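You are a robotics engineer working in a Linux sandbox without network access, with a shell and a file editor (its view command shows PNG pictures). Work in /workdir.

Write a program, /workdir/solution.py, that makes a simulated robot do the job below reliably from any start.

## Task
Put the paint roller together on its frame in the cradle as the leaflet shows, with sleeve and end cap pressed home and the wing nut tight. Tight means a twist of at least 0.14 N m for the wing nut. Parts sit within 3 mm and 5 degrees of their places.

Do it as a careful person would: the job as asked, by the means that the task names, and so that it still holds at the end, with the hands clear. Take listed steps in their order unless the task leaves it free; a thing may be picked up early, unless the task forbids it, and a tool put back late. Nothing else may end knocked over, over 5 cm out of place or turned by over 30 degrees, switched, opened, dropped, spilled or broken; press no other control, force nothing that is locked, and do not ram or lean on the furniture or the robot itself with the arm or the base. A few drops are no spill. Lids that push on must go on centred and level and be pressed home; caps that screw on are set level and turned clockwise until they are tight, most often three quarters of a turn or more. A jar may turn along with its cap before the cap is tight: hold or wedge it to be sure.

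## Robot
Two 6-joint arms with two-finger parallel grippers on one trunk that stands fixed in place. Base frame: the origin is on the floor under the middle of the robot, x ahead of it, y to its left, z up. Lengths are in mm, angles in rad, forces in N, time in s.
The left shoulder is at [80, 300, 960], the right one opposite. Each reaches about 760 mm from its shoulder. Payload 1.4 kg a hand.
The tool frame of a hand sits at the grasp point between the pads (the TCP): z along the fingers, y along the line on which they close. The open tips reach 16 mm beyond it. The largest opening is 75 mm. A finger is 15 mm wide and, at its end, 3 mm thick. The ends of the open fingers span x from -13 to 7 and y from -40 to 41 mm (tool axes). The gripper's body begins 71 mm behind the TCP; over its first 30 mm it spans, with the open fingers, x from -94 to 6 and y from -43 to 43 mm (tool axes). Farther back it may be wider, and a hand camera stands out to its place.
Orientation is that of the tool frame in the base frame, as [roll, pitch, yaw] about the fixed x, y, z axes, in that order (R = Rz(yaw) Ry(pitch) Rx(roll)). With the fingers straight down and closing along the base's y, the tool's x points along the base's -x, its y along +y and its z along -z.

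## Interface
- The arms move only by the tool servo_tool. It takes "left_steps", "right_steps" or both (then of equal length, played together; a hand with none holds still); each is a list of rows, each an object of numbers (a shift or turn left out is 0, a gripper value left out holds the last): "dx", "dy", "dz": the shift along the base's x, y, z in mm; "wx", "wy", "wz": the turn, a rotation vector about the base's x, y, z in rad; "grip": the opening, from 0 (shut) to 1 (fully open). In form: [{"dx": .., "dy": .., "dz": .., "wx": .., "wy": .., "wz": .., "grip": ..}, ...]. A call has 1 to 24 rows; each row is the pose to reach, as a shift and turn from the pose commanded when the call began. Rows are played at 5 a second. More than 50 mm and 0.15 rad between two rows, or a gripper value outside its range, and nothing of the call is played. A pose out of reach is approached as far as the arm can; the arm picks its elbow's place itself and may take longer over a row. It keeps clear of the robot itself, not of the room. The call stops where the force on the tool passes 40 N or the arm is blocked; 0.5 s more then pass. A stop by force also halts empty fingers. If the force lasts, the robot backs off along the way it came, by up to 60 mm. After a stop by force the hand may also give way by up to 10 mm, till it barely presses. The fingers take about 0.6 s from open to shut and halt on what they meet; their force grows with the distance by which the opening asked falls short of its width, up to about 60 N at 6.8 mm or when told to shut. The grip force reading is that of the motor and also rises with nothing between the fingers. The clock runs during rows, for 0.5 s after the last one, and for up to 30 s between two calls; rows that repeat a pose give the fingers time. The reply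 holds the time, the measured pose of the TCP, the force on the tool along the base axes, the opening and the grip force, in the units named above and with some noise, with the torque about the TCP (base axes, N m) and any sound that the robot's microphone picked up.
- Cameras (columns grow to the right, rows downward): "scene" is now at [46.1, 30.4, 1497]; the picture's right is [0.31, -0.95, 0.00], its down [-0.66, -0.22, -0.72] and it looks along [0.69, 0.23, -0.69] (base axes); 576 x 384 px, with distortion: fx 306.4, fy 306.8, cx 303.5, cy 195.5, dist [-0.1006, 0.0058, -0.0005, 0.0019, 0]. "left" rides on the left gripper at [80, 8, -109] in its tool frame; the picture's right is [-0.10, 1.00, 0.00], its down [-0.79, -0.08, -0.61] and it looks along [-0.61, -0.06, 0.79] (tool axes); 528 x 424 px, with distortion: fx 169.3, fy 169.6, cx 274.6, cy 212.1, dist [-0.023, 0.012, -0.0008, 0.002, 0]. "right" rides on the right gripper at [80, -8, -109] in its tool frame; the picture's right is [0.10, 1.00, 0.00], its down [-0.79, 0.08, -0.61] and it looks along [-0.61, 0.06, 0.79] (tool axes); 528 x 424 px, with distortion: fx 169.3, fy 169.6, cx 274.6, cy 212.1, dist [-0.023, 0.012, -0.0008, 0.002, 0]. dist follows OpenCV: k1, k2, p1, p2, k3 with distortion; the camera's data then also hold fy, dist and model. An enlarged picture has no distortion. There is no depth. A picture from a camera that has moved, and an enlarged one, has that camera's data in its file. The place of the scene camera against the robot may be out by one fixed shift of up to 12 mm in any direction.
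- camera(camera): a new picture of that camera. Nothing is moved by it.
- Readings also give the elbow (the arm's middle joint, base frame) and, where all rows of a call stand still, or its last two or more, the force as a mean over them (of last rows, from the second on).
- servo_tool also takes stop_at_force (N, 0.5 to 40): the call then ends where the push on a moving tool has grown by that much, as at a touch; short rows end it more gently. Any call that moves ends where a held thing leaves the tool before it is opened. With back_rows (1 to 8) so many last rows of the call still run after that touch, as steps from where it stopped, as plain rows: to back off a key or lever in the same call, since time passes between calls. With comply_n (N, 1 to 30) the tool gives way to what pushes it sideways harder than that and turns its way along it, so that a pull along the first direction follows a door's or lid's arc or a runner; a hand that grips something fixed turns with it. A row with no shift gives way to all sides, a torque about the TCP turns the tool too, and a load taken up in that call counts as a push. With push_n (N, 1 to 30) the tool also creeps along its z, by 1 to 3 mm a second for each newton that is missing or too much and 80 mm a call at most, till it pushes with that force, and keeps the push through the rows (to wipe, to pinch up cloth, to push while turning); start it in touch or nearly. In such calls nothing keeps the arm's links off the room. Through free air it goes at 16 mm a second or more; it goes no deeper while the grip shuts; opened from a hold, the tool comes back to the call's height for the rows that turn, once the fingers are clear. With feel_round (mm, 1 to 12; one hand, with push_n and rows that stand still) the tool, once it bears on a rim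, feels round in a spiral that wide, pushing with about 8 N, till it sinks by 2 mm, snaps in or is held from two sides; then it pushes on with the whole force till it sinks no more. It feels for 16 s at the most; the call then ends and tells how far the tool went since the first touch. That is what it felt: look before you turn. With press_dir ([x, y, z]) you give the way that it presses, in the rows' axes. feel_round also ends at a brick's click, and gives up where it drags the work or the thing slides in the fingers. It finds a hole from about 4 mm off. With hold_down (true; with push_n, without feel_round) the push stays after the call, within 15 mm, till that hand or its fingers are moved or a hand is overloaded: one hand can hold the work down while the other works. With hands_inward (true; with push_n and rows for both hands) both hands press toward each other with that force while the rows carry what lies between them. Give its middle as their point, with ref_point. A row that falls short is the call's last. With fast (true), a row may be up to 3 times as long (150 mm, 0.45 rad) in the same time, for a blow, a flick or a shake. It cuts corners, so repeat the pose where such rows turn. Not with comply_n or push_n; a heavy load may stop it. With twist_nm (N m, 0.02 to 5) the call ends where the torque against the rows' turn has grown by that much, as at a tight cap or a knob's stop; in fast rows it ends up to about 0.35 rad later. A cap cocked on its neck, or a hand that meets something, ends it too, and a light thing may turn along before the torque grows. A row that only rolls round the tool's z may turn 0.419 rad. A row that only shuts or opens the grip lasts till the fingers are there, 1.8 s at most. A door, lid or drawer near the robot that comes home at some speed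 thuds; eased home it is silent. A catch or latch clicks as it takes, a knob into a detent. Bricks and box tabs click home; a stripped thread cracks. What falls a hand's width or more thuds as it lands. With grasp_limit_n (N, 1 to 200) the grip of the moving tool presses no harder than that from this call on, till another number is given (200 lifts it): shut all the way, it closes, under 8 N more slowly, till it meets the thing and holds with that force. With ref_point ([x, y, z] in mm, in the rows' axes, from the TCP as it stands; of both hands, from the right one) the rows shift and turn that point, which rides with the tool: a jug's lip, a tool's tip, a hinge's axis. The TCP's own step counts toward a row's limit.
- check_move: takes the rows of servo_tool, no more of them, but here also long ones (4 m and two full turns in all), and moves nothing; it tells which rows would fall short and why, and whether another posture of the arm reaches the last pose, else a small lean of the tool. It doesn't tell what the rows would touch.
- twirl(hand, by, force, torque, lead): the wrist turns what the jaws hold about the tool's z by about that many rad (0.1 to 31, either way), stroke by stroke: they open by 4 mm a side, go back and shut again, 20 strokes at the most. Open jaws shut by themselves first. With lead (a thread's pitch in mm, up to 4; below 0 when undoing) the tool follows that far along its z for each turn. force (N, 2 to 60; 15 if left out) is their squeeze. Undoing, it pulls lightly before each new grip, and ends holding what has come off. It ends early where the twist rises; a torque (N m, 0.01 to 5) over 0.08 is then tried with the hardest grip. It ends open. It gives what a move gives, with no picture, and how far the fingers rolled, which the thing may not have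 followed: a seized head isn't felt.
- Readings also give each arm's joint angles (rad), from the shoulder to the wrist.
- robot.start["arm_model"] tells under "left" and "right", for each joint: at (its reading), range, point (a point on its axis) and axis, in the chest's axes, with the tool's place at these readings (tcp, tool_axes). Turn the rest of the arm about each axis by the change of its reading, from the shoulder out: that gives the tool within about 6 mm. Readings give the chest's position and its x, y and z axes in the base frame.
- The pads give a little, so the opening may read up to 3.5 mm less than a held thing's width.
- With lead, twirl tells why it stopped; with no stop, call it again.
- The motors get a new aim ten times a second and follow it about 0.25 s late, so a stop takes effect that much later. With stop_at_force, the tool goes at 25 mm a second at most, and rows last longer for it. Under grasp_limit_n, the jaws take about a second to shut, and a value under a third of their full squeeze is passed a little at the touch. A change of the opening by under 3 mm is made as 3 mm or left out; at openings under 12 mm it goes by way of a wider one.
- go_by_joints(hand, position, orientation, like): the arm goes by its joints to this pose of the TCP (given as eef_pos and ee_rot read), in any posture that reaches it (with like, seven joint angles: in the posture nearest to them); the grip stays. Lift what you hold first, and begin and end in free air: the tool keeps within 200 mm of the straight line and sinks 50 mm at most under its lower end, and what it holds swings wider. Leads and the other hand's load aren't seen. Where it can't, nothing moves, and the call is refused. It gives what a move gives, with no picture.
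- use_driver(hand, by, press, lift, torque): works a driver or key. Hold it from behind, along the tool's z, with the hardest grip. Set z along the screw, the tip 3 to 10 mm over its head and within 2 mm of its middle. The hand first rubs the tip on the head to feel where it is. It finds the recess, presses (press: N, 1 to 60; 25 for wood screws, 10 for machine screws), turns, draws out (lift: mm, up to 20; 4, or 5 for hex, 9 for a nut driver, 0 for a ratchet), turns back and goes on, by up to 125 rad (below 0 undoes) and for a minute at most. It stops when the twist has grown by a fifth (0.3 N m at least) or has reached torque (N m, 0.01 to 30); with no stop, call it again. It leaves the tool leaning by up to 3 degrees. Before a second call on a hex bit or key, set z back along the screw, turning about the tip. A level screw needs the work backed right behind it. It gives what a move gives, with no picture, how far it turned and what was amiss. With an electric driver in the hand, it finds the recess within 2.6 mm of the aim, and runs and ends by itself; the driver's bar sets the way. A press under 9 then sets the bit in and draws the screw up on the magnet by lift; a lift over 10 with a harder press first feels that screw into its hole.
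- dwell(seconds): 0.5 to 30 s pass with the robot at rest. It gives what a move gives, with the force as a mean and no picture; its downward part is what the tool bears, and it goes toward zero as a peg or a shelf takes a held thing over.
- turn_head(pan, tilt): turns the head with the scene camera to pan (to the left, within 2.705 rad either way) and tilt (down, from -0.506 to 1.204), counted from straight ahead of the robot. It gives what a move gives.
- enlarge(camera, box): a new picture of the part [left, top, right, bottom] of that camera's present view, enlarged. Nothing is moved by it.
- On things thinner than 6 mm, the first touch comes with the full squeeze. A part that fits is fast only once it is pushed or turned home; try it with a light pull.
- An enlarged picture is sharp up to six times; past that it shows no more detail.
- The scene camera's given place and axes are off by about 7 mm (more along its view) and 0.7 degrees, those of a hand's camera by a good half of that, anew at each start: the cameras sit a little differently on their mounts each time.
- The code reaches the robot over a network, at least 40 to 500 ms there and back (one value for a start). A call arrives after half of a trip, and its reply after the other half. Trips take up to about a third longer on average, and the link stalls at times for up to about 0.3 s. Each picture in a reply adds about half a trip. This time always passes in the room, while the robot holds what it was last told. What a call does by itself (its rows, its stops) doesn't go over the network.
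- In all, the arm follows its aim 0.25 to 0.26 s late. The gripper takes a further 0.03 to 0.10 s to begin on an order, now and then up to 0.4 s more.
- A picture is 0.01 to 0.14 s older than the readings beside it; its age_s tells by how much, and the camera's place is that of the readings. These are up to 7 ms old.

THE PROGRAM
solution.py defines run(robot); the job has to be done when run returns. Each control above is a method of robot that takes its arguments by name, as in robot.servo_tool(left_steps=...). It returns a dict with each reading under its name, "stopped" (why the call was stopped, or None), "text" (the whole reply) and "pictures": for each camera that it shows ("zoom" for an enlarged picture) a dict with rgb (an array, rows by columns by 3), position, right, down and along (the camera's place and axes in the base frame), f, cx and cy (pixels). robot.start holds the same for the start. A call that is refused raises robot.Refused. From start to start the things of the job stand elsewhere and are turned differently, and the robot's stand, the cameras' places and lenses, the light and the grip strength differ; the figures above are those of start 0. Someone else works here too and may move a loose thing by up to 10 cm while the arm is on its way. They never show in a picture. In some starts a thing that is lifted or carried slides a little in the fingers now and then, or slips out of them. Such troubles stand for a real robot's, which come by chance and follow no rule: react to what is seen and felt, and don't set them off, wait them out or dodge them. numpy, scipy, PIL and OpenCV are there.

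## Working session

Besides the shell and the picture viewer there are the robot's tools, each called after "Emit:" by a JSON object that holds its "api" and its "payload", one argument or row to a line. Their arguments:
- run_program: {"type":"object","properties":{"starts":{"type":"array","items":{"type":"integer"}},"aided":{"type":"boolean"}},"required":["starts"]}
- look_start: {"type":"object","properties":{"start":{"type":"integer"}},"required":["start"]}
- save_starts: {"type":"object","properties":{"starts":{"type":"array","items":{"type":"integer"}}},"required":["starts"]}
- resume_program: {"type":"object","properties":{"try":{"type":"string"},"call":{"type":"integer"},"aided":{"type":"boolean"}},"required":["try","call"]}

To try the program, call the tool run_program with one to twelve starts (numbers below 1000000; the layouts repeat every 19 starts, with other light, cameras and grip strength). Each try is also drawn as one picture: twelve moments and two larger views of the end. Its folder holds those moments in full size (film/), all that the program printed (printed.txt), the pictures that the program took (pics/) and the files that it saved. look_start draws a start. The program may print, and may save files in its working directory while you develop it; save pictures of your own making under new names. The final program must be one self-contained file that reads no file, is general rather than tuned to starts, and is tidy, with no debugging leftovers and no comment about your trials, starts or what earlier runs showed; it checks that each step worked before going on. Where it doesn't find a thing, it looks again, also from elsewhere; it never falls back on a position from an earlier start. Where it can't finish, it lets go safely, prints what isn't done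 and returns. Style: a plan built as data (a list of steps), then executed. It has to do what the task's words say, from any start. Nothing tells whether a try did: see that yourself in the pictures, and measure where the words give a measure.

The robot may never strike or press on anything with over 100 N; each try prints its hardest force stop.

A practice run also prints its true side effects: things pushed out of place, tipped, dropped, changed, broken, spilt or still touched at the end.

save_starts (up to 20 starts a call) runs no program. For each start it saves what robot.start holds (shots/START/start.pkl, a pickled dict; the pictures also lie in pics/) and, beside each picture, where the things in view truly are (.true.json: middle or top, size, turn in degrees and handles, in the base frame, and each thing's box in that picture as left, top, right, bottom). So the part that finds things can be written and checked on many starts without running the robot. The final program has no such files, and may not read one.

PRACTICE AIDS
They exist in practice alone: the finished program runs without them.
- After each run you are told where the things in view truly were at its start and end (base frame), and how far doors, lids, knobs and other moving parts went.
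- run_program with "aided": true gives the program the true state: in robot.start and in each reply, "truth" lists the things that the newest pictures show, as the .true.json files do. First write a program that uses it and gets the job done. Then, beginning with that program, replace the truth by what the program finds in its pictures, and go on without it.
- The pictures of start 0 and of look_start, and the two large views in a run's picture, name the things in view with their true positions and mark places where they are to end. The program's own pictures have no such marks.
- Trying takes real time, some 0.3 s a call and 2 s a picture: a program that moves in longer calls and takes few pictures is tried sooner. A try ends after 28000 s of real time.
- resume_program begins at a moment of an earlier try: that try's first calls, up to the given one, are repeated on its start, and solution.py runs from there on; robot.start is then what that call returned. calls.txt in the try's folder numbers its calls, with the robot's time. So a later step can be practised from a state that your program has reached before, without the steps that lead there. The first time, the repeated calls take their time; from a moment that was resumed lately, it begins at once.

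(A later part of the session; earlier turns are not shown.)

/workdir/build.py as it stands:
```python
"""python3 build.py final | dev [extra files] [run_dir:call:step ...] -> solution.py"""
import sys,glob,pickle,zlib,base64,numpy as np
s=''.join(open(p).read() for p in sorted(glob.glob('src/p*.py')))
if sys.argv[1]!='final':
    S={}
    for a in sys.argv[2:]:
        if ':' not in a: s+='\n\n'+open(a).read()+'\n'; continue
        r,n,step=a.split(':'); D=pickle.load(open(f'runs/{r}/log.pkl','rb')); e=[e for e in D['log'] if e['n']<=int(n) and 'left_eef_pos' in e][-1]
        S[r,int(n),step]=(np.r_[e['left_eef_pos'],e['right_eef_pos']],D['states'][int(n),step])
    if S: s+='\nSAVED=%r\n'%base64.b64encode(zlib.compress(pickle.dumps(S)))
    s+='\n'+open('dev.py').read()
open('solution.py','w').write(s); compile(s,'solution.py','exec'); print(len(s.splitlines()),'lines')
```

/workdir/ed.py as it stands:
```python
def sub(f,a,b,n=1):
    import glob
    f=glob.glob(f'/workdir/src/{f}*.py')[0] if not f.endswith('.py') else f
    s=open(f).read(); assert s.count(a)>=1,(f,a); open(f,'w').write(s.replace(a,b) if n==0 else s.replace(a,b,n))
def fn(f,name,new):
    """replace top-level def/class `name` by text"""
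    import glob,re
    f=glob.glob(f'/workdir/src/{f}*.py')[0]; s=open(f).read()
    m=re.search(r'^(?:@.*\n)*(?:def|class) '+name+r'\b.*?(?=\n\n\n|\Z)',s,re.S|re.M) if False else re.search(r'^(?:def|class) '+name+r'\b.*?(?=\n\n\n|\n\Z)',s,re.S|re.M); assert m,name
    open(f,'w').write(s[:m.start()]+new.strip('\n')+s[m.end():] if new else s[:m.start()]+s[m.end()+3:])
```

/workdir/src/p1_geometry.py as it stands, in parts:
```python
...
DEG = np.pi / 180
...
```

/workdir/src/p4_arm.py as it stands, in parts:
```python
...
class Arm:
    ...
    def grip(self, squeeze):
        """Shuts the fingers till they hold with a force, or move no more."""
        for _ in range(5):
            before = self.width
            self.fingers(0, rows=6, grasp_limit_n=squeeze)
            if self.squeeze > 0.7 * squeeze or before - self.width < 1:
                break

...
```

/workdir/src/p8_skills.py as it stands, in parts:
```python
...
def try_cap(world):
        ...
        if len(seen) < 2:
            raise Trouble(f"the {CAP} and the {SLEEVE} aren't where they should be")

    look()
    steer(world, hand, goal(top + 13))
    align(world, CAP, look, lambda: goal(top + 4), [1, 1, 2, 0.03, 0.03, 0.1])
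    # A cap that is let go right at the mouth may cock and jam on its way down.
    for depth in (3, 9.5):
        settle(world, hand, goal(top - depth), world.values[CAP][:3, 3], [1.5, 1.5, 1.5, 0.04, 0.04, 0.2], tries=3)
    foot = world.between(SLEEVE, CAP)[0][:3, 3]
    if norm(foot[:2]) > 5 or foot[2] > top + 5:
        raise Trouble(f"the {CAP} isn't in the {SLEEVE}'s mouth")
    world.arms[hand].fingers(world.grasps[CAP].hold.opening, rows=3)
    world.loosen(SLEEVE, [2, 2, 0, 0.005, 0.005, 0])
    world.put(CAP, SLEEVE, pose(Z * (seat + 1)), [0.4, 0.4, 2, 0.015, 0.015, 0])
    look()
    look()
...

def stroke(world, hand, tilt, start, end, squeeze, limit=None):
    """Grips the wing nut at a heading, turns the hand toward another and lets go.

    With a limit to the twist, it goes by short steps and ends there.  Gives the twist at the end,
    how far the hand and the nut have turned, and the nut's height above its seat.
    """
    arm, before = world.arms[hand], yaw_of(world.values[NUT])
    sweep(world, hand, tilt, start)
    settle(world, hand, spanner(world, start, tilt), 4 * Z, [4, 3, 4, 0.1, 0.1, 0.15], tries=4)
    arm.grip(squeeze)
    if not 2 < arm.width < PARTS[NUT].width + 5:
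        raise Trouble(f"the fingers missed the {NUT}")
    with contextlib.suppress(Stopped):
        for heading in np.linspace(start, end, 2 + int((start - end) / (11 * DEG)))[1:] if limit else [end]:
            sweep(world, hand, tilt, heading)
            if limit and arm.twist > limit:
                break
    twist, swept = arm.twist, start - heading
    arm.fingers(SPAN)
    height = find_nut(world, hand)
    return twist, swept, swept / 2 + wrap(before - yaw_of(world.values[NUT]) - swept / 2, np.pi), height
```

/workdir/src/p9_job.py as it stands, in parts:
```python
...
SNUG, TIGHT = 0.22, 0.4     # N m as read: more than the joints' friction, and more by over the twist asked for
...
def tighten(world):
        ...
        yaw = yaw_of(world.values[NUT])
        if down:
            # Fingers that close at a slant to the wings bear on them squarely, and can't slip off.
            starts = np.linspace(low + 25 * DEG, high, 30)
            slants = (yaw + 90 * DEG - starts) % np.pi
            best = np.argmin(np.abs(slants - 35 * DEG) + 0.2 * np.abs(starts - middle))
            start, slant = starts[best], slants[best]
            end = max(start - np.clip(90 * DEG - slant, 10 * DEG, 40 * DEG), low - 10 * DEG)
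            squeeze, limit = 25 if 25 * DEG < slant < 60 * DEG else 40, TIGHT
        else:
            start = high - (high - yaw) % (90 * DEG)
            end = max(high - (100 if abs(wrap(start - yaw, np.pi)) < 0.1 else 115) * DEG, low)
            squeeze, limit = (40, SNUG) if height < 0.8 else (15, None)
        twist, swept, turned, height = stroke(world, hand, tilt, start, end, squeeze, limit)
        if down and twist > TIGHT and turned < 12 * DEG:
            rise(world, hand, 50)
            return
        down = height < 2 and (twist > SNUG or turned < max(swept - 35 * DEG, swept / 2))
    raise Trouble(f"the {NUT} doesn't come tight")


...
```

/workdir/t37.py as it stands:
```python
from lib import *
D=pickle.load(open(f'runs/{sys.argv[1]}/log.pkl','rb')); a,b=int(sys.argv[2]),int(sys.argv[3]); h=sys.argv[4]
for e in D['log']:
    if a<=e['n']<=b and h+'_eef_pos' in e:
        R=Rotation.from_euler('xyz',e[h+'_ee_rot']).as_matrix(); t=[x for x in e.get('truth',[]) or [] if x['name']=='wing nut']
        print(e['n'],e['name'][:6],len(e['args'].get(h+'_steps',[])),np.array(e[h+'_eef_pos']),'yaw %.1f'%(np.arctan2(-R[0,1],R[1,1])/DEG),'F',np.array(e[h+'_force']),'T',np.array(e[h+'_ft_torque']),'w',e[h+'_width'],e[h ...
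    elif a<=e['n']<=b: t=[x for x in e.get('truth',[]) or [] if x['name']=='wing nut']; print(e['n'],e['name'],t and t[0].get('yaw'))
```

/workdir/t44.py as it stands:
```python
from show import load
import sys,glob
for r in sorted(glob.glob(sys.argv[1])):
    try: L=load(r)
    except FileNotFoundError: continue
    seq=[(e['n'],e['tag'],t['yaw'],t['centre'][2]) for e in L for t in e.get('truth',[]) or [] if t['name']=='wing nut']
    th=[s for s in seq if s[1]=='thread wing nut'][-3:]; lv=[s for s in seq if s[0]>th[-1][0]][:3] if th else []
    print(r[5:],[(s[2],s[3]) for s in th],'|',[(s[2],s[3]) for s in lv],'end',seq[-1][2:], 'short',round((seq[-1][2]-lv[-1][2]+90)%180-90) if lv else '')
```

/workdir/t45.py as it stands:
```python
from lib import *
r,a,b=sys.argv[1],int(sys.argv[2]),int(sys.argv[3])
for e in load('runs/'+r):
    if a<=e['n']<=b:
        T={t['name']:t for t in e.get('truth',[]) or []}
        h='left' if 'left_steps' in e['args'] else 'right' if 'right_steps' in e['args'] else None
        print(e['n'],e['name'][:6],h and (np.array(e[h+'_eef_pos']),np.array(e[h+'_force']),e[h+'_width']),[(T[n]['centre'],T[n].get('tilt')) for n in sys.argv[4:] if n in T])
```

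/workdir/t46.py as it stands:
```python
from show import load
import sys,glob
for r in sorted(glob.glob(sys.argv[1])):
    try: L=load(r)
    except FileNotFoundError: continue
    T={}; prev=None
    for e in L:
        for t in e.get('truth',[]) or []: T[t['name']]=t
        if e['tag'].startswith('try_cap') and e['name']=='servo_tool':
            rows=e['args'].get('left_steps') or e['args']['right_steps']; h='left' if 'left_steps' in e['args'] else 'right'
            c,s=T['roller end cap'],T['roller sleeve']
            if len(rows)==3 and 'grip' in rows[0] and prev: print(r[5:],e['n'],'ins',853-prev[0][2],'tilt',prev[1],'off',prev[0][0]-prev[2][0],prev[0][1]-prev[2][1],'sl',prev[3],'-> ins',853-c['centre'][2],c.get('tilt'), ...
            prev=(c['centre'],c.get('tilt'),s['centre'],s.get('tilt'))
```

```bash
cd /workdir; python3 t44.py 'runs/048_*' | awk '{print $1,$NF}' | tr '\n' ';'; echo; python3 t46.py 'runs/048_*'; grep -c "HEARD snap" runs/048_*/notes.txt | cut -c10- | tr '\n' ' '; echo; grep -h PROUD runs/048_*/notes.txt | awk '{print $4, $NF}' | sort -n | tr '\n' ';'; echo;  for r in 43 45 57 41; do echo == $r; grep -B3 -A2 -E "STOP" runs/048_start$r/notes.txt | grep -v TROUBLE | cut -c1-140; done; grep HEARD runs/048_*/notes.txt | grep -v snap
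```

```text
048_start39 0;048_start41 0;048_start42 0;048_start43 0;048_start44 -1;048_start45 -1;048_start51 0;048_start52 0;048_start55 -1;048_start56 0;048_start57 0;048_start69 -1;
048_start39 197 ins 9.0 tilt 1 off 0.0 1.0 sl 1 -> ins 13.0 0 lean 44
048_start41 184 ins 9.0 tilt 1 off 1.0 0.0 sl 0 -> ins 13.0 0 lean 49
048_start42 176 ins 9.0 tilt 2 off 0.0 -1.0 sl 180 -> ins 14.0 0 lean 32
048_start43 261 ins 9.0 tilt 1 off 1.0 0.0 sl 0 -> ins 13.0 0 lean 47
048_start44 173 ins 10.0 tilt 1 off 1.0 0.0 sl 180 -> ins 14.0 0 lean 25
048_start45 235 ins 9.0 tilt 2 off 0.0 0.0 sl 180 -> ins 14.0 0 lean 48
048_start51 193 ins 9.0 tilt 1 off 1.0 0.0 sl 180 -> ins 14.0 0 lean 25
048_start52 213 ins 10.0 tilt 1 off 0.0 0.0 sl 0 -> ins 13.0 0 lean 22
048_start55 201 ins 9.0 tilt 1 off 1.0 0.0 sl 0 -> ins 13.0 0 lean 19
048_start56 239 ins 9.0 tilt 2 off 0.0 1.0 sl 180 -> ins 14.0 0 lean 38
048_start57 192 ins 8.0 tilt 2 off 1.0 0.0 sl 0 -> ins 13.0 0 lean 36
048_start57 290 ins 4.0 tilt 2 off -2.0 0.0 sl 1 -> ins 13.0 0 lean 86
048_start69 230 ins 9.0 tilt 3 off 0.0 0.0 sl 0 -> ins 13.0 0 lean 30
start39/notes.txt:2 start41/notes.txt:2 start42/notes.txt:2 start43/notes.txt:2 start44/notes.txt:2 start45/notes.txt:2 start51/notes.txt:2 start52/notes.txt:2 start55/notes.txt:2 start56/notes.txt:2 start57/notes.txt:2 start69/notes.txt:2 
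-0.04 180;0.07 180;0.13 180;0.15 180;0.18 180;1.20 0;1.37 0;1.48 0;1.52 0;1.56 0;1.72 0;1.72 0;1.77 0;
== 43
[421 t711]    at [  0.33   0.19 163.78] lean [-1.58 -0.96] w 24.00
[427 t718]    at [  0.33   0.21 163.77] lean [-1.52 -0.99] w 24.00
[431 t723]     measure = 14.22
[433 t728] STOP stopped in row 4 (right hand): the force on the tool passed its limit at 40 N (the readings are from after the stop); the co
[433 t728] HEARD snap
[435 t728]     measure = 0.55
== 45
[126 t243] > survey ()
[127 t243]     choose = (l/60/60,T[562. 156. 768.],None)
[127 t243] > pick (sleeve,l/60/60,T[562. 156. 768.])
[145 t275] STOP stopped in row 6 (left hand): the held thing left the tool; the commanded pose is now the measured one
[145 t275] > recover ()
--
[151 t284] > survey ()
[152 t284]     choose = (l/60/48,T[565. 161. 768.],None)
[152 t284] > pick (sleeve,l/60/48,T[565. 161. 768.])
[166 t312] STOP stopped in row 6 (left hand): the held thing left the tool; the commanded pose is now the measured one
[166 t312] > recover ()
--
[455 t813] > pick (wing nut,r/14.5/108,T[478. -18. 749.])
[471 t838]    held [-0.2   0.19 -0.94  0.86 -0.97 -1.47] w 38.70
[471 t838] > thread (wing nut)
[472 t841] STOP stopped in row 6 (right hand): the held thing left the tool; the commanded pose is now the measured one
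[472 t841] > recover ()
--
[671 t1266]    stroke 18>-60 F15 tz 0.04 swept 78 turned 78 h 1.1 w 38.90 yaw 119 true 30.00
[677 t1281]    stroke 29>-75 F15 tz 0.08 swept 104 turned 102 h 0.1 w 16.70 yaw 17 true -73.00
[688 t1301]    stroke 17>-60 F40 tz 0.04 swept 77 turned 77 h 0.3 w 38.50 yaw 120 true -149.00
[690 t1309] STOP stopped in row 6 (left hand): the held thing left the tool; the commanded pose is now the measured one
[690 t1309] > recover ()
== 57
[138 t228] > survey ()
[139 t228]     choose = (l/24/24,T[508. 102. 740.],None)
[139 t228] > pick (end cap,l/24/24,T[508. 102. 740.])
[152 t247] STOP stopped in row 6 (left hand): the held thing left the tool; the commanded pose is now the measured one
[152 t247] > recover ()
--
[228 t353] > survey ()
[232 t359]     choose = (l/60/56,T[490. 258. 740.],None)
[232 t359] > pick (sleeve,l/60/56,T[490. 258. 740.])
[246 t382] STOP stopped in row 6 (left hand): the held thing left the tool; the commanded pose is now the measured one
[246 t382] > recover ()
== 41
[128 t218] > pick (sleeve,l/60/140,T[637. 375. 768.])
[141 t241]    held [ 0.73 -0.84  3.    0.08 -0.61 -0.94] w 54.60
[141 t241] > set_down (sleeve,T[ 436. -145.  840.])
[145 t254] STOP stopped in row 10 (left hand): the held thing left the tool; the commanded pose is now the measured one
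[145 t254] HEARD thud
runs/048_start41/notes.txt:[145 t254] HEARD thud
```

```bash
cd /workdir; python3 t37.py 048_start45 684 700 left; python3 t45.py 048_start57 280 291 'roller end cap' 'roller sleeve'; sed -n '/\[228 t353/,/> mount (sleeve/p' runs/048_start57/notes.txt | head -30 | cut -c1-140; python3 t45.py 048_start41 141 149 'roller sleeve'
```

```text
684 servo_ 4 [603.6  49.1 952.5] yaw -38.4 F [-2.6  0.5 -0.3] T [ 0.08 -0.11  0.04] w 38.5 36.1 -127.0
685 servo_ 4 [604.   49.8 951.6] yaw -49.6 F [-2.5 -0.4 -0.7] T [ 0.   -0.08  0.04] w 38.5 36.3 -138.0
686 servo_ 4 [604.9  50.7 950.7] yaw -60.5 F [-3.3  0.5  0.4] T [-0.07 -0.06  0.04] w 38.5 36.2 -149.0
687 servo_ 2 [604.2  49.8 951.4] yaw -60.9 F [-0.3 -0.3  0.7] T [ 0.02 -0.02 -0.01] w 61.6 0.0 -149.0
688 enlarge -149.0
689 servo_ 17 [604.5  44.7 949. ] yaw 29.8 F [-3.2  3.6  0.7] T [ 0.   -0.03 -0.07] w 61.6 0.1 -149.0
690 servo_ 6 [606.1  43.6 952.5] yaw 29.8 F [ 0.4 -1.8  0.2] T [0.06 0.02 0.06] w 3.1 54.3 -149.0
691 go_by_ 0 [606.3  43.8 952.7] yaw 29.8 F [-0.3  0.4  0.6] T [0.08 0.   0.03] w 2.9 34.5 -149.0
692 servo_ 3 [606.3  43.8 952.7] yaw 29.8 F [ 0.  -0.2  0.1] T [-0.03  0.01  0.01] w 18.9 0.0 -149.0
693 servo_ 6 [ 606.8   47.  1010.1] yaw 30.0 F [-0.2  0.4 -2.6] T [-0.01 -0.05  0.01] w 18.9 0.1 -149.0
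694 servo_ 21 [ 231.   320.1 1012.3] yaw -0.3 F [ 1.5 -0.9  2.7] T [-0.02 -0.05  0.02] w 18.9 0.1 -149.0
695 servo_ 20 [603.3  49.8 996.9] yaw -25.3 F [-2.5  1.7  0.1] T [0.07 0.02 0.01] w 61.9 0.0 -149.0
696 enlarge -149.0
697 servo_ 7 [603.1  43.8 953.6] yaw -26.3 F [0.7 0.  1. ] T [0.   0.1  0.05] w 61.9 0.0 -149.0
698 servo_ 11 [604.4  41.  949.7] yaw 28.9 F [-3.1  3.   1.2] T [-0.04  0.01 -0.05] w 61.9 0.0 -149.0
699 servo_ 6 [604.7  41.8 950. ] yaw 29.0 F [0.1 0.  0.4] T [0.06 0.02 0.03] w 16.2 39.8 -149.0
700 servo_ 4 [605.4  44.2 952.2] yaw 19.5 F [ 2.  -1.9  0. ] T [-0.02  0.07  0.09] w 16.2 33.9 -159.0
280 servo_ (array([477.8, 251. , 883.2]), array([-0.3, -0.4, -0.6]), 45.0) [([491.0, 255.0, 854.0], 1), ([491.0, 256.0, 790.0], 0)]
281 servo_ (array([478.4, 251.5, 884.3]), array([ 0.5,  0.5, -0.2]), 45.0) [([492.0, 255.0, 856.0], 1), ([491.0, 256.0, 790.0], 0)]
282 servo_ (array([478.9, 251.3, 884.7]), array([-1.4, -1.6,  0.5]), 45.0) [([492.0, 256.0, 856.0], 1), ([491.0, 256.0, 790.0], 0)]
283 servo_ (array([478.4, 252.1, 886.5]), array([-1.3, -2.1,  1.1]), 45.0) [([492.0, 256.0, 858.0], 0), ([491.0, 256.0, 790.0], 0)]
284 enlarg None [([492.0, 256.0, 858.0], 0), ([491.0, 256.0, 790.0], 0)]
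285 enlarg None [([492.0, 256.0, 858.0], 0), ([491.0, 256.0, 790.0], 0)]
286 servo_ (array([477. , 252.1, 880.4]), array([-1.4, -2.3, -0.2]), 45.0) [([491.0, 255.0, 851.0], 1), ([491.0, 256.0, 790.0], 0)]
287 servo_ (array([477.9, 251.1, 878.9]), array([-0.8, -1.3,  0.6]), 45.0) [([491.0, 255.0, 850.0], 2), ([491.0, 256.0, 790.0], 0)]
288 servo_ (array([478.1, 250.8, 878.6]), array([-0.9,  0.7, -0.3]), 45.0) [([490.0, 255.0, 850.0], 2), ([491.0, 256.0, 790.0], 0)]
289 servo_ (array([476.8, 251.7, 878.2]), array([ 1.6,  1. , -0.5]), 45.0) [([489.0, 256.0, 849.0], 2), ([491.0, 256.0, 790.0], 1)]
290 servo_ (array([476.7, 251.8, 878.2]), array([ 0.5,  0.6, -0.6]), 68.0) [([491.0, 256.0, 840.0], 0), ([491.0, 256.0, 790.0], 0)]
291 enlarg None [([491.0, 256.0, 840.0], 0), ([491.0, 256.0, 790.0], 0)]
[228 t353] > mount (sleeve)
[228 t353] > survey ()
[232 t359]     choose = (l/60/56,T[490. 258. 740.],None)
[232 t359] > pick (sleeve,l/60/56,T[490. 258. 740.])
[246 t382] STOP stopped in row 6 (left hand): the held thing left the tool; the commanded pose is now the measured one
[246 t382] TROUBLE stopped in row 6 (left hand): the held thing left the tool; the commanded pose is now the measured one
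[246 t382] > recover ()
[251 t391] > mount (sleeve)
141 enlarg None [([686.0, 383.0, 824.0], 90)]
142 servo_ (array([698.2, 289.8, 937.1]), array([-1.1,  0.5, -2.2]), 54.6) [([694.0, 295.0, 928.0], 94)]
143 servo_ (array([644.7, 135.6, 986.3]), array([ 1.5, -0.5, -0.7]), 54.6) [([645.0, 143.0, 980.0], 68)]
144 servo_ (array([ 566.5,  -64.5, 1030. ]), array([-3.7,  2.6, -1.2]), 54.6) [([571.0, -57.0, 1025.0], 36)]
145 servo_ (array([ 434. , -152.5,  878.2]), array([-0.4,  1.4,  1. ]), 31.4) [([441.0, -173.0, 797.0], 29)]
146 go_by_ None [([440.0, -170.0, 797.0], 28)]
147 servo_ (array([ 434.5, -152.1,  878.7]), array([ 0.2,  1.6, -0.2]), 0.0) [([440.0, -164.0, 797.0], 25)]
148 servo_ (array([ 434.8, -151.9,  878.9]), array([0. , 0.1, 0.6]), 15.9) [([441.0, -168.0, 797.0], 26)]
149 servo_ (array([ 375.5,  281.2, 1022.4]), array([ 1.7, -1. ,  1.4]), 15.9) [([462.0, -149.0, 790.0], 0)]
```

```bash
cd /workdir; python3 - <<'E'
from ed import *
sub('p8','''    arm.grip(squeeze)
    if not 2 < arm.width''','''    with contextlib.suppress(Stopped):      # the fingers may slide from its hub onto its wings
        arm.grip(squeeze)
    if not 2 < arm.width''')
sub('p8','''        for heading in np.linspace(start, end, 2 + int((start - end) / (11 * DEG)))[1:] if limit else [end]:
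''','''        for heading in np.linspace(start, end, 2 + int((start - end) / step))[1:]:
''')
sub('p8','''            if limit and arm.twist > limit:
''','''            if arm.twist > limit:
''')
sub('p8','squeeze, limit=None):','squeeze, step=np.pi, limit=np.inf):')
sub('p8','''    With a limit to the twist, it goes by short steps and ends there.  Gives the twist at the end,
    how far the hand and the nut have turned, and the nut's height above its seat.
''','''    It goes by steps, and ends early at a limit to the twist.  Gives the twist at the end, how far
    the hand and the nut have turned, and the nut's height above its seat.
''')
sub('p9','''            squeeze, limit = 25 if 25 * DEG < slant < 60 * DEG else 40, TIGHT
''','''            manner = 25 if 25 * DEG < slant < 60 * DEG else 40, 7 * DEG, TIGHT
''')
sub('p9','''            squeeze, limit = (40, SNUG) if height < 0.8 else (15, None)
        twist, swept, turned, height = stroke(world, hand, tilt, start, end, squeeze, limit)
''','''            manner = (40, 11 * DEG, SNUG) if height < 0.8 else (15,)
        twist, swept, turned, height = stroke(world, hand, tilt, start, end, *manner)
''')
sub('p8','0.04, 0.04, 0.2], tries=3)','0.04, 0.04, 0.2], tries=4)')
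E
python3 build.py dev; sed -n '/^def stroke/,$p' src/p8*
```

```text
2251 lines
def stroke(world, hand, tilt, start, end, squeeze, step=np.pi, limit=np.inf):
    """Grips the wing nut at a heading, turns the hand toward another and lets go.

    It goes by steps, and ends early at a limit to the twist.  Gives the twist at the end, how far
    the hand and the nut have turned, and the nut's height above its seat.
    """
    arm, before = world.arms[hand], yaw_of(world.values[NUT])
    sweep(world, hand, tilt, start)
    settle(world, hand, spanner(world, start, tilt), 4 * Z, [4, 3, 4, 0.1, 0.1, 0.15], tries=4)
    with contextlib.suppress(Stopped):      # the fingers may slide from its hub onto its wings
        arm.grip(squeeze)
    if not 2 < arm.width < PARTS[NUT].width + 5:
        raise Trouble(f"the fingers missed the {NUT}")
    with contextlib.suppress(Stopped):
        for heading in np.linspace(start, end, 2 + int((start - end) / step))[1:]:
            sweep(world, hand, tilt, heading)
            if arm.twist > limit:
                break
    twist, swept = arm.twist, start - heading
    arm.fingers(SPAN)
    height = find_nut(world, hand)
    return twist, swept, swept / 2 + wrap(before - yaw_of(world.values[NUT]) - swept / 2, np.pi), height
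```

Emit:
{"api": "run_program", "payload": {
  "starts": [58,59,60,62,64,65,67,68,71,72,73,76],
  "aided": true
}}

```text
start 58: the program ran to its end; ended at 1534 s after 823 calls; force stops 0; side effects: none; picture: runs/049_start58/film.png
truly, at the start (base frame, mm): roller hub middle [501.0, 89.0, 752.0], turned 46.0 degrees; spacer tube middle [515.0, 360.0, 776.0], turned 132.0 degrees; brass bush middle [498.0, -17.0, 744.0], turned 103.0 degrees; roller sleeve middle [475.0, 237.0, 768.0], turned 65.0 degrees; roller end cap middle [539.0, -135.0, 753.0], turned -18.0 degrees; wing nut middle [384.0, -145.0, 749.0], turned 72.0 degrees; paint stirring stick middle [498.0, -590.0, 912.0], turned -93.0 degrees; roller frame middle [610.0, -7.0, 846.0], turned -90.0 degrees; paint roller leaflet middle [779.0, 137.0, 873.0], turned -92.0 degrees
truly, at the end (base frame, mm): roller hub middle [610.0, 96.0, 805.0], turned 59.0 degrees; spacer tube middle [610.0, 96.0, 853.0], turned 104.0 degrees; brass bush middle [610.0, 96.0, 920.0], turned 124.0 degrees; roller sleeve middle [610.0, 96.0, 853.0], turned 60.0 degrees; roller end cap middle [610.0, 96.0, 902.0], turned 15.0 degrees; wing nut middle [610.0, 95.0, 936.0], turned 126.0 degrees; paint stirring stick middle [498.0, -590.0, 912.0], turned -93.0 degrees
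truly, parts that move: desk fan speed dial turns from 0 (shut) to 120 (open) degrees: 0 at the start, 0 to 0 on the way, 0 at the end
mount: stopped in row 8 (left hand): the held thing left the tool; the commanded pose is now the measured one
The roller is assembled and its wing nut is tight.
calls 823 pics 280 clock 1530.2 real 2038

start 59: the program ran to its end; ended at 1286 s after 669 calls; force stops 0; side effects: none; picture: runs/049_start59/film.png
truly, at the start (base frame, mm): roller hub middle [500.0, 86.0, 752.0], turned -103.0 degrees; spacer tube middle [629.0, 37.0, 776.0], turned 171.0 degrees; brass bush middle [440.0, -352.0, 744.0], turned -63.0 degrees; roller sleeve middle [526.0, 299.0, 768.0], turned -39.0 degrees; roller end cap middle [407.0, 116.0, 753.0], turned -95.0 degrees; wing nut middle [406.0, -122.0, 749.0], turned 159.0 degrees; roller frame middle [560.0, -107.0, 846.0], turned -90.0 degrees; paint stirring stick middle [448.0, -690.0, 912.0], turned -93.0 degrees; desk fan speed dial middle [687.0, -592.0, 957.0], turned to 0.0 degrees (shut 0.0, open 120.0)
truly, at the end (base frame, mm): roller hub middle [560.0, -5.0, 805.0], turned -105.0 degrees; spacer tube middle [560.0, -5.0, 853.0], turned -170.0 degrees; brass bush middle [560.0, -5.0, 920.0], turned -25.0 degrees; roller sleeve middle [560.0, -5.0, 853.0], turned 8.0 degrees; roller end cap middle [560.0, -5.0, 902.0], turned -157.0 degrees; wing nut middle [560.0, -5.0, 936.0], turned 120.0 degrees; roller frame middle [560.0, -107.0, 846.0], turned -90.0 degrees; paint stirring stick middle [448.0, -690.0, 912.0], turned -93.0 degrees
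truly, parts that move: desk fan speed dial turns from 0 (shut) to 120 (open) degrees: 0 at the start, 0 to 0 on the way, 0 at the end; top left paint counter drawer slides from 0 (shut) to 475 (open) mm: 0 at the start, 0 to 0 on the way, 0 at the end; second left paint counter drawer slides from 0 (shut) to 475 (open) mm: 0 at the start, 0 to 0 on the way, 0 at the end; desk fan vanes turns from 0 (shut) to 180 (open) degrees: 0 at the start, 0 to 0 on the way, 0 at the end
find_top: the sleeve isn't where it was
The roller is assembled and its wing nut is tight.
calls 669 pics 234 clock 1282.9 real 1829

start 60: the program ran to its end; ended at 1151 s after 666 calls; force stops 0; side effects: none; picture: runs/049_start60/film.png
truly, at the start (base frame, mm): roller hub middle [508.0, 154.0, 752.0], turned -104.0 degrees; spacer tube middle [478.0, 230.0, 776.0], turned -55.0 degrees; brass bush middle [495.0, -22.0, 744.0], turned 39.0 degrees; roller sleeve middle [620.0, 377.0, 768.0], turned 106.0 degrees; roller end cap middle [553.0, 252.0, 753.0], turned -20.0 degrees; wing nut middle [453.0, 65.0, 749.0], turned -125.0 degrees; paint stirring stick middle [498.0, -590.0, 912.0], turned -93.0 degrees; roller frame middle [610.0, -7.0, 846.0], turned -90.0 degrees; paint roller leaflet middle [795.0, 90.0, 873.0], turned -93.0 degrees
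truly, at the end (base frame, mm): roller hub middle [610.0, 95.0, 805.0], turned -139.0 degrees; spacer tube middle [610.0, 95.0, 853.0], turned -68.0 degrees; brass bush middle [610.0, 95.0, 920.0], turned 52.0 degrees; roller sleeve middle [610.0, 95.0, 853.0], turned -135.0 degrees; roller end cap middle [610.0, 95.0, 902.0], turned -22.0 degrees; wing nut middle [610.0, 95.0, 936.0], turned 126.0 degrees; paint stirring stick middle [498.0, -590.0, 912.0], turned -93.0 degrees
The roller is assembled and its wing nut is tight.
calls 666 pics 237 clock 1148.2 real 1622

start 62: the program ran to its end; ended at 1574 s after 769 calls; force stops 0; side effects: none; picture: runs/049_start62/film.png
truly, at the start (base frame, mm): roller hub middle [542.0, 243.0, 752.0], turned -74.0 degrees; spacer tube middle [555.0, 123.0, 776.0], turned -132.0 degrees; brass bush middle [493.0, -376.0, 744.0], turned 124.0 degrees; roller sleeve middle [690.0, -32.0, 768.0], turned 166.0 degrees; roller end cap middle [478.0, -168.0, 753.0], turned -143.0 degrees; wing nut middle [508.0, -291.0, 749.0], turned 107.0 degrees; roller frame middle [610.0, -157.0, 846.0], turned -90.0 degrees; paint stirring stick middle [498.0, -740.0, 912.0], turned -93.0 degrees
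truly, at the end (base frame, mm): roller hub middle [461.0, -14.0, 752.0], turned 24.0 degrees; spacer tube middle [555.0, 123.0, 776.0], turned -132.0 degrees; brass bush middle [493.0, -376.0, 744.0], turned 124.0 degrees; roller sleeve middle [690.0, -32.0, 768.0], turned 166.0 degrees; roller end cap middle [478.0, -168.0, 753.0], turned -143.0 degrees; wing nut middle [508.0, -291.0, 749.0], turned 107.0 degrees; roller frame middle [610.0, -157.0, 846.0], turned -90.0 degrees
truly, parts that move: desk fan speed dial turns from 0 (shut) to 120 (open) degrees: 0 at the start, 0 to 0 on the way, 0 at the end
mount: stopped in row 10 (right hand): the held thing left the tool; the commanded pose is now the measured one
mount: the hub has moved
mount: stopped in row 6 (right hand): the held thing left the tool; the commanded pose is now the measured one
mount: stopped in row 6 (left hand): the held thing left the tool; the commanded pose is now the measured one
mount: no hold on the hub suits its use
mount: no hold on the hub suits its use
mount: stopped in row 6 (left hand): the held thing left the tool; the commanded pose is now the measured one
mount: no hold on the hub suits its use
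Not done: mount hub
Not done: mount spacer tube
Not done: find_top
Not done: mount sleeve
Not done: press sleeve
Not done: mount end cap
Not done: press end cap
Not done: mount bush
Not done: mount wing nut
Not done: tighten
Not done: inspect
calls 769 pics 266 clock 1573.7 real 1904

start 64: the program ran to its end; ended at 1073 s after 659 calls; force stops 0; side effects: none; picture: runs/049_start64/film.png
truly, at the start (base frame, mm): roller hub middle [682.0, 114.0, 752.0], turned -96.0 degrees; spacer tube middle [556.0, 353.0, 776.0], turned 25.0 degrees; brass bush middle [538.0, 119.0, 744.0], turned -49.0 degrees; roller sleeve middle [559.0, 208.0, 768.0], turned 6.0 degrees; roller end cap middle [470.0, -165.0, 753.0], turned -28.0 degrees; wing nut middle [482.0, -9.0, 749.0], turned 116.0 degrees; roller frame middle [610.0, -57.0, 846.0], turned -90.0 degrees; paint stirring stick middle [498.0, -640.0, 912.0], turned -93.0 degrees; desk fan speed dial middle [737.0, -542.0, 957.0], turned to 0.0 degrees (shut 0.0, open 120.0); top left paint counter drawer middle [626.0, -660.0, 779.0], slid to 0.0 (shut 0.0, open 475.0)
truly, at the end (base frame, mm): roller hub middle [610.0, 46.0, 805.0], turned -121.0 degrees; spacer tube middle [610.0, 46.0, 853.0], turned 6.0 degrees; brass bush middle [610.0, 46.0, 920.0], turned -61.0 degrees; roller sleeve middle [610.0, 46.0, 853.0], turned -111.0 degrees; roller end cap middle [610.0, 46.0, 902.0], turned -10.0 degrees; wing nut middle [610.0, 45.0, 936.0], turned 121.0 degrees; paint stirring stick middle [498.0, -640.0, 912.0], turned -93.0 degrees
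truly, parts that move: desk fan speed dial turns from 0 (shut) to 120 (open) degrees: 0 at the start, 0 to 0 on the way, 0 at the end; top left paint counter drawer slides from 0 (shut) to 475 (open) mm: 0 at the start, 0 to 0 on the way, 0 at the end
The roller is assembled and its wing nut is tight.
calls 659 pics 229 clock 1071.0 real 1647

start 65: the program ran to its end; ended at 1298 s after 734 calls; force stops 0; side effects: none; picture: runs/049_start65/film.png
truly, at the start (base frame, mm): roller hub middle [463.0, -86.0, 752.0], turned -180.0 degrees; spacer tube middle [491.0, 81.0, 776.0], turned 86.0 degrees; brass bush middle [384.0, -93.0, 744.0], turned -90.0 degrees; roller sleeve middle [534.0, 196.0, 768.0], turned 146.0 degrees; roller end cap middle [586.0, 91.0, 753.0], turned 119.0 degrees; wing nut middle [393.0, -30.0, 749.0], turned -129.0 degrees; roller frame middle [560.0, -107.0, 846.0], turned -90.0 degrees; desk fan speed dial middle [687.0, -592.0, 957.0], turned to 0.0 degrees (shut 0.0, open 120.0)
truly, at the end (base frame, mm): roller hub middle [560.0, -5.0, 805.0], turned -171.0 degrees; spacer tube middle [560.0, -5.0, 853.0], turned 112.0 degrees; brass bush middle [560.0, -5.0, 920.0], turned -65.0 degrees; roller sleeve middle [560.0, -5.0, 853.0], turned -113.0 degrees; roller end cap middle [560.0, -5.0, 902.0], turned 105.0 degrees; wing nut middle [560.0, -5.0, 936.0], turned 120.0 degrees; roller frame middle [560.0, -107.0, 846.0], turned -90.0 degrees; paint stirring stick middle [448.0, -690.0, 912.0], turned -93.0 degrees
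truly, parts that move: desk fan speed dial turns from 0 (shut) to 120 (open) degrees: 0 at the start, 0 to 0 on the way, 0 at the end
The roller is assembled and its wing nut is tight.
calls 734 pics 237 clock 1295.0 real 1880

start 67: the program ran to its end; ended at 1244 s after 687 calls; force stops 0; side effects: none; picture: runs/049_start67/film.png
truly, at the start (base frame, mm): roller hub middle [558.0, 362.0, 752.0], turned -166.0 degrees; spacer tube middle [572.0, 230.0, 776.0], turned 134.0 degrees; brass bush middle [513.0, 166.0, 744.0], turned -178.0 degrees; roller sleeve middle [637.0, 324.0, 768.0], turned 8.0 degrees; roller end cap middle [493.0, -58.0, 753.0], turned 105.0 degrees; wing nut middle [374.0, 131.0, 749.0], turned -86.0 degrees; paint stirring stick middle [498.0, -540.0, 912.0], turned -93.0 degrees; roller frame middle [610.0, 43.0, 846.0], turned -90.0 degrees; top left paint counter drawer middle [626.0, -560.0, 779.0], slid to 0.0 (shut 0.0, open 475.0)
truly, at the end (base frame, mm): roller hub middle [610.0, 146.0, 805.0], turned 168.0 degrees; spacer tube middle [610.0, 146.0, 853.0], turned 130.0 degrees; brass bush middle [610.0, 146.0, 920.0], turned -173.0 degrees; roller sleeve middle [610.0, 146.0, 853.0], turned -94.0 degrees; roller end cap middle [610.0, 146.0, 902.0], turned 62.0 degrees; wing nut middle [610.0, 145.0, 936.0], turned 130.0 degrees; paint stirring stick middle [498.0, -540.0, 912.0], turned -93.0 degrees
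truly, parts that move: top left paint counter drawer slides from 0 (shut) to 475 (open) mm: 0 at the start, 0 to 0 on the way, 0 at the end
The roller is assembled and its wing nut is tight.
calls 687 pics 232 clock 1240.9 real 1731

start 68: the program ran to its end; ended at 2056 s after 1028 calls; force stops 0; side effects: none; picture: runs/049_start68/film.png
truly, at the start (base frame, mm): roller hub middle [445.0, 103.0, 752.0], turned -52.0 degrees; spacer tube middle [577.0, 375.0, 776.0], turned -83.0 degrees; brass bush middle [524.0, 163.0, 744.0], turned 123.0 degrees; roller sleeve middle [552.0, 260.0, 768.0], turned -21.0 degrees; roller end cap middle [439.0, -41.0, 753.0], turned 114.0 degrees; wing nut middle [529.0, -67.0, 749.0], turned -1.0 degrees; paint stirring stick middle [498.0, -590.0, 912.0], turned -93.0 degrees; roller frame middle [610.0, -7.0, 846.0], turned -90.0 degrees
truly, at the end (base frame, mm): roller hub middle [609.0, 95.0, 805.0], turned -44.0 degrees; brass bush middle [524.0, 163.0, 744.0], turned 123.0 degrees; roller sleeve middle [609.0, 95.0, 853.0], turned -9.0 degrees; roller end cap middle [432.0, -174.0, 761.0], turned 90.0 degrees; wing nut middle [529.0, -67.0, 749.0], turned -1.0 degrees; paint stirring stick middle [498.0, -590.0, 912.0], turned -93.0 degrees
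truly, parts that move: desk fan speed dial turns from 0 (shut) to 120 (open) degrees: 0 at the start, 0 to 0 on the way, 0 at the end; desk fan vanes turns from 0 (shut) to 180 (open) degrees: 0 at the start, 0 to 0 on the way, 0 at the end; top left paint counter drawer slides from 0 (shut) to 475 (open) mm: 0 at the start, 0 to 0 on the way, 0 at the end
mount: the end cap isn't seen
mount: the end cap isn't seen
mount: the end cap isn't seen
mount: the end cap isn't seen
mount: the end cap isn't seen
mount: the end cap isn't seen
mount: the end cap isn't seen
mount: the end cap isn't seen
Not done: mount end cap
Not done: press end cap
Not done: mount bush
Not done: mount wing nut
Not done: tighten
Not done: inspect
calls 1028 pics 611 clock 2055.5 real 2477

start 71: the program ran to its end; ended at 246 s after 100 calls; force stops 0; side effects: none; picture: runs/049_start71/film.png
truly, at the start (base frame, mm): roller hub middle [389.0, 49.0, 752.0], turned 48.0 degrees; spacer tube middle [642.0, -48.0, 776.0], turned -101.0 degrees; brass bush middle [438.0, -251.0, 744.0], turned -134.0 degrees; roller sleeve middle [611.0, 156.0, 768.0], turned 36.0 degrees; roller end cap middle [494.0, 254.0, 753.0], turned -12.0 degrees; wing nut middle [508.0, 24.0, 749.0], turned 96.0 degrees; roller frame middle [560.0, -57.0, 846.0], turned -90.0 degrees; desk fan speed dial middle [687.0, -542.0, 957.0], turned to 0.0 degrees (shut 0.0, open 120.0); top left paint counter drawer middle [576.0, -660.0, 779.0], slid to 0.0 (shut 0.0, open 475.0); desk fan middle [753.0, -518.0, 1109.0], turned -70.0 degrees
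truly, at the end (base frame, mm): roller hub middle [561.0, 45.0, 805.0], turned 60.0 degrees; spacer tube middle [642.0, -48.0, 776.0], turned -101.0 degrees; brass bush middle [438.0, -251.0, 744.0], turned -134.0 degrees; roller sleeve middle [611.0, 156.0, 768.0], turned 36.0 degrees; roller end cap middle [494.0, 254.0, 753.0], turned -12.0 degrees; wing nut middle [508.0, 24.0, 749.0], turned 96.0 degrees; paint stirring stick middle [448.0, -640.0, 912.0], turned -93.0 degrees; roller frame middle [560.0, -57.0, 846.0], turned -90.0 degrees
truly, parts that move: desk fan speed dial turns from 0 (shut) to 120 (open) degrees: 0 at the start, 0 to 0 on the way, 0 at the end; top left paint counter drawer slides from 0 (shut) to 475 (open) mm: 0 at the start, 0 to 0 on the way, 0 at the end
mount: the spacer tube isn't where it was
mount: the spacer tube isn't where it was
mount: the spacer tube isn't where it was
mount: the spacer tube isn't where it was
mount: the spacer tube isn't where it was
mount: the spacer tube isn't where it was
mount: the spacer tube isn't where it was
mount: the spacer tube isn't where it was
Not done: mount spacer tube
Not done: find_top
Not done: mount sleeve
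Not done: press sleeve
Not done: mount end cap
Not done: press end cap
Not done: mount bush
Not done: mount wing nut
Not done: tighten
Not done: inspect
calls 100 pics 51 clock 245.5 real 431

start 72: the program ran to its end; ended at 2413 s after 1151 calls; force stops 0; side effects: none; picture: runs/049_start72/film.png
truly, at the start (base frame, mm): roller hub middle [504.0, 219.0, 752.0], turned -134.0 degrees; spacer tube middle [500.0, -2.0, 776.0], turned 77.0 degrees; brass bush middle [491.0, -214.0, 744.0], turned -156.0 degrees; roller sleeve middle [505.0, 100.0, 768.0], turned 154.0 degrees; roller end cap middle [484.0, -127.0, 753.0], turned 61.0 degrees; wing nut middle [515.0, -57.0, 749.0], turned -169.0 degrees; roller frame middle [610.0, -157.0, 846.0], turned -90.0 degrees
truly, at the end (base frame, mm): roller hub middle [610.0, -55.0, 805.0], turned -158.0 degrees; brass bush middle [491.0, -214.0, 744.0], turned -156.0 degrees; roller sleeve middle [610.0, -55.0, 853.0], turned -112.0 degrees; roller end cap middle [419.0, -316.0, 761.0], turned 50.0 degrees; wing nut middle [515.0, -57.0, 749.0], turned -169.0 degrees; roller frame middle [610.0, -157.0, 846.0], turned -90.0 degrees
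truly, parts that move: desk fan speed dial turns from 0 (shut) to 120 (open) degrees: 0 at the start, 0 to 0 on the way, 0 at the end; top left paint counter drawer slides from 0 (shut) to 475 (open) mm: 0 at the start, 0 to 0 on the way, 0 at the end; desk fan vanes turns from 0 (shut) to 180 (open) degrees: 0 at the start, 0 to 0 on the way, 0 at the end
mount: the sleeve isn't where it was
mount: the end cap isn't seen
mount: the end cap isn't seen
mount: the end cap isn't seen
mount: the end cap isn't seen
mount: the end cap isn't seen
mount: the end cap isn't seen
mount: the end cap isn't seen
mount: the end cap isn't seen
Not done: mount end cap
Not done: press end cap
Not done: mount bush
Not done: mount wing nut
Not done: tighten
Not done: inspect
calls 1151 pics 649 clock 2412.9 real 2860

start 73: the program ran to its end; ended at 1336 s after 749 calls; force stops 0; side effects: none; picture: runs/049_start73/film.png
truly, at the start (base frame, mm): roller hub middle [515.0, 165.0, 752.0], turned 7.0 degrees; spacer tube middle [473.0, 47.0, 776.0], turned -159.0 degrees; brass bush middle [430.0, -159.0, 744.0], turned -15.0 degrees; roller sleeve middle [635.0, 95.0, 768.0], turned 95.0 degrees; roller end cap middle [382.0, 4.0, 753.0], turned -61.0 degrees; wing nut middle [522.0, -322.0, 749.0], turned -177.0 degrees; roller frame middle [560.0, -107.0, 846.0], turned -90.0 degrees; paint stirring stick middle [448.0, -690.0, 912.0], turned -93.0 degrees; desk fan speed dial middle [687.0, -592.0, 957.0], turned to 0.0 degrees (shut 0.0, open 120.0)
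truly, at the end (base frame, mm): roller hub middle [560.0, -5.0, 805.0], turned 1.0 degrees; spacer tube middle [560.0, -4.0, 853.0], turned -157.0 degrees; brass bush middle [560.0, -5.0, 920.0], turned 7.0 degrees; roller sleeve middle [560.0, -5.0, 853.0], turned -21.0 degrees; roller end cap middle [560.0, -5.0, 902.0], turned -91.0 degrees; wing nut middle [560.0, -5.0, 936.0], turned 58.0 degrees; roller frame middle [560.0, -107.0, 846.0], turned -90.0 degrees; paint stirring stick middle [448.0, -690.0, 912.0], turned -93.0 degrees
truly, parts that move: desk fan speed dial turns from 0 (shut) to 120 (open) degrees: 0 at the start, 0 to 0 on the way, 0 at the end; desk fan vanes turns from 0 (shut) to 180 (open) degrees: 0 at the start, 0 to 0 on the way, 0 at the end; top left paint counter drawer slides from 0 (shut) to 475 (open) mm: 0 at the start, 0 to 0 on the way, 0 at the end; second left paint counter drawer slides from 0 (shut) to 475 (open) mm: 0 at the start, 0 to 0 on the way, 0 at the end
mount: stopped in row 8 (right hand): the held thing left the tool; the commanded pose is now the measured one
The roller is assembled and its wing nut is tight.
calls 749 pics 256 clock 1333.5 real 1951

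start 76: the program ran to its end; ended at 1318 s after 810 calls; force stops 0; side effects: none; picture: runs/049_start76/film.png
truly, at the start (base frame, mm): roller hub middle [463.0, -45.0, 752.0], turned -159.0 degrees; spacer tube middle [452.0, 207.0, 776.0], turned 96.0 degrees; brass bush middle [500.0, -109.0, 744.0], turned 44.0 degrees; roller sleeve middle [603.0, 357.0, 768.0], turned 129.0 degrees; roller end cap middle [505.0, 101.0, 753.0], turned -31.0 degrees; wing nut middle [597.0, -27.0, 749.0], turned 149.0 degrees; paint stirring stick middle [548.0, -590.0, 912.0], turned -93.0 degrees; roller frame middle [660.0, -7.0, 846.0], turned -90.0 degrees
truly, at the end (base frame, mm): roller hub middle [660.0, 95.0, 805.0], turned -139.0 degrees; spacer tube middle [660.0, 95.0, 853.0], turned 90.0 degrees; brass bush middle [660.0, 95.0, 920.0], turned 58.0 degrees; roller sleeve middle [660.0, 95.0, 853.0], turned -101.0 degrees; roller end cap middle [660.0, 95.0, 902.0], turned -23.0 degrees; wing nut middle [660.0, 95.0, 936.0], turned 125.0 degrees; paint stirring stick middle [548.0, -590.0, 912.0], turned -93.0 degrees
The roller is assembled and its wing nut is tight.
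calls 810 pics 248 clock 1315.9 real 2038
```

```bash
cd /workdir; wc -l src/*; ls runs | tail -30
```

```text
   185 src/p1_geometry.py
   146 src/p2_shapes.py
   167 src/p3_vision.py
   229 src/p4_arm.py
   226 src/p5_world.py
   144 src/p6_survey.py
   312 src/p7_planning.py
   456 src/p8_skills.py
   287 src/p9_job.py
  2152 total
047_start47
047_start48
047_start49
047_start50
047_start53
047_start54
048_start39
048_start41
048_start42
048_start43
048_start44
048_start45
048_start51
048_start52
048_start55
048_start56
048_start57
048_start69
049_start58
049_start59
049_start60
049_start62
049_start64
049_start65
049_start67
049_start68
049_start71
049_start72
049_start73
049_start76
```

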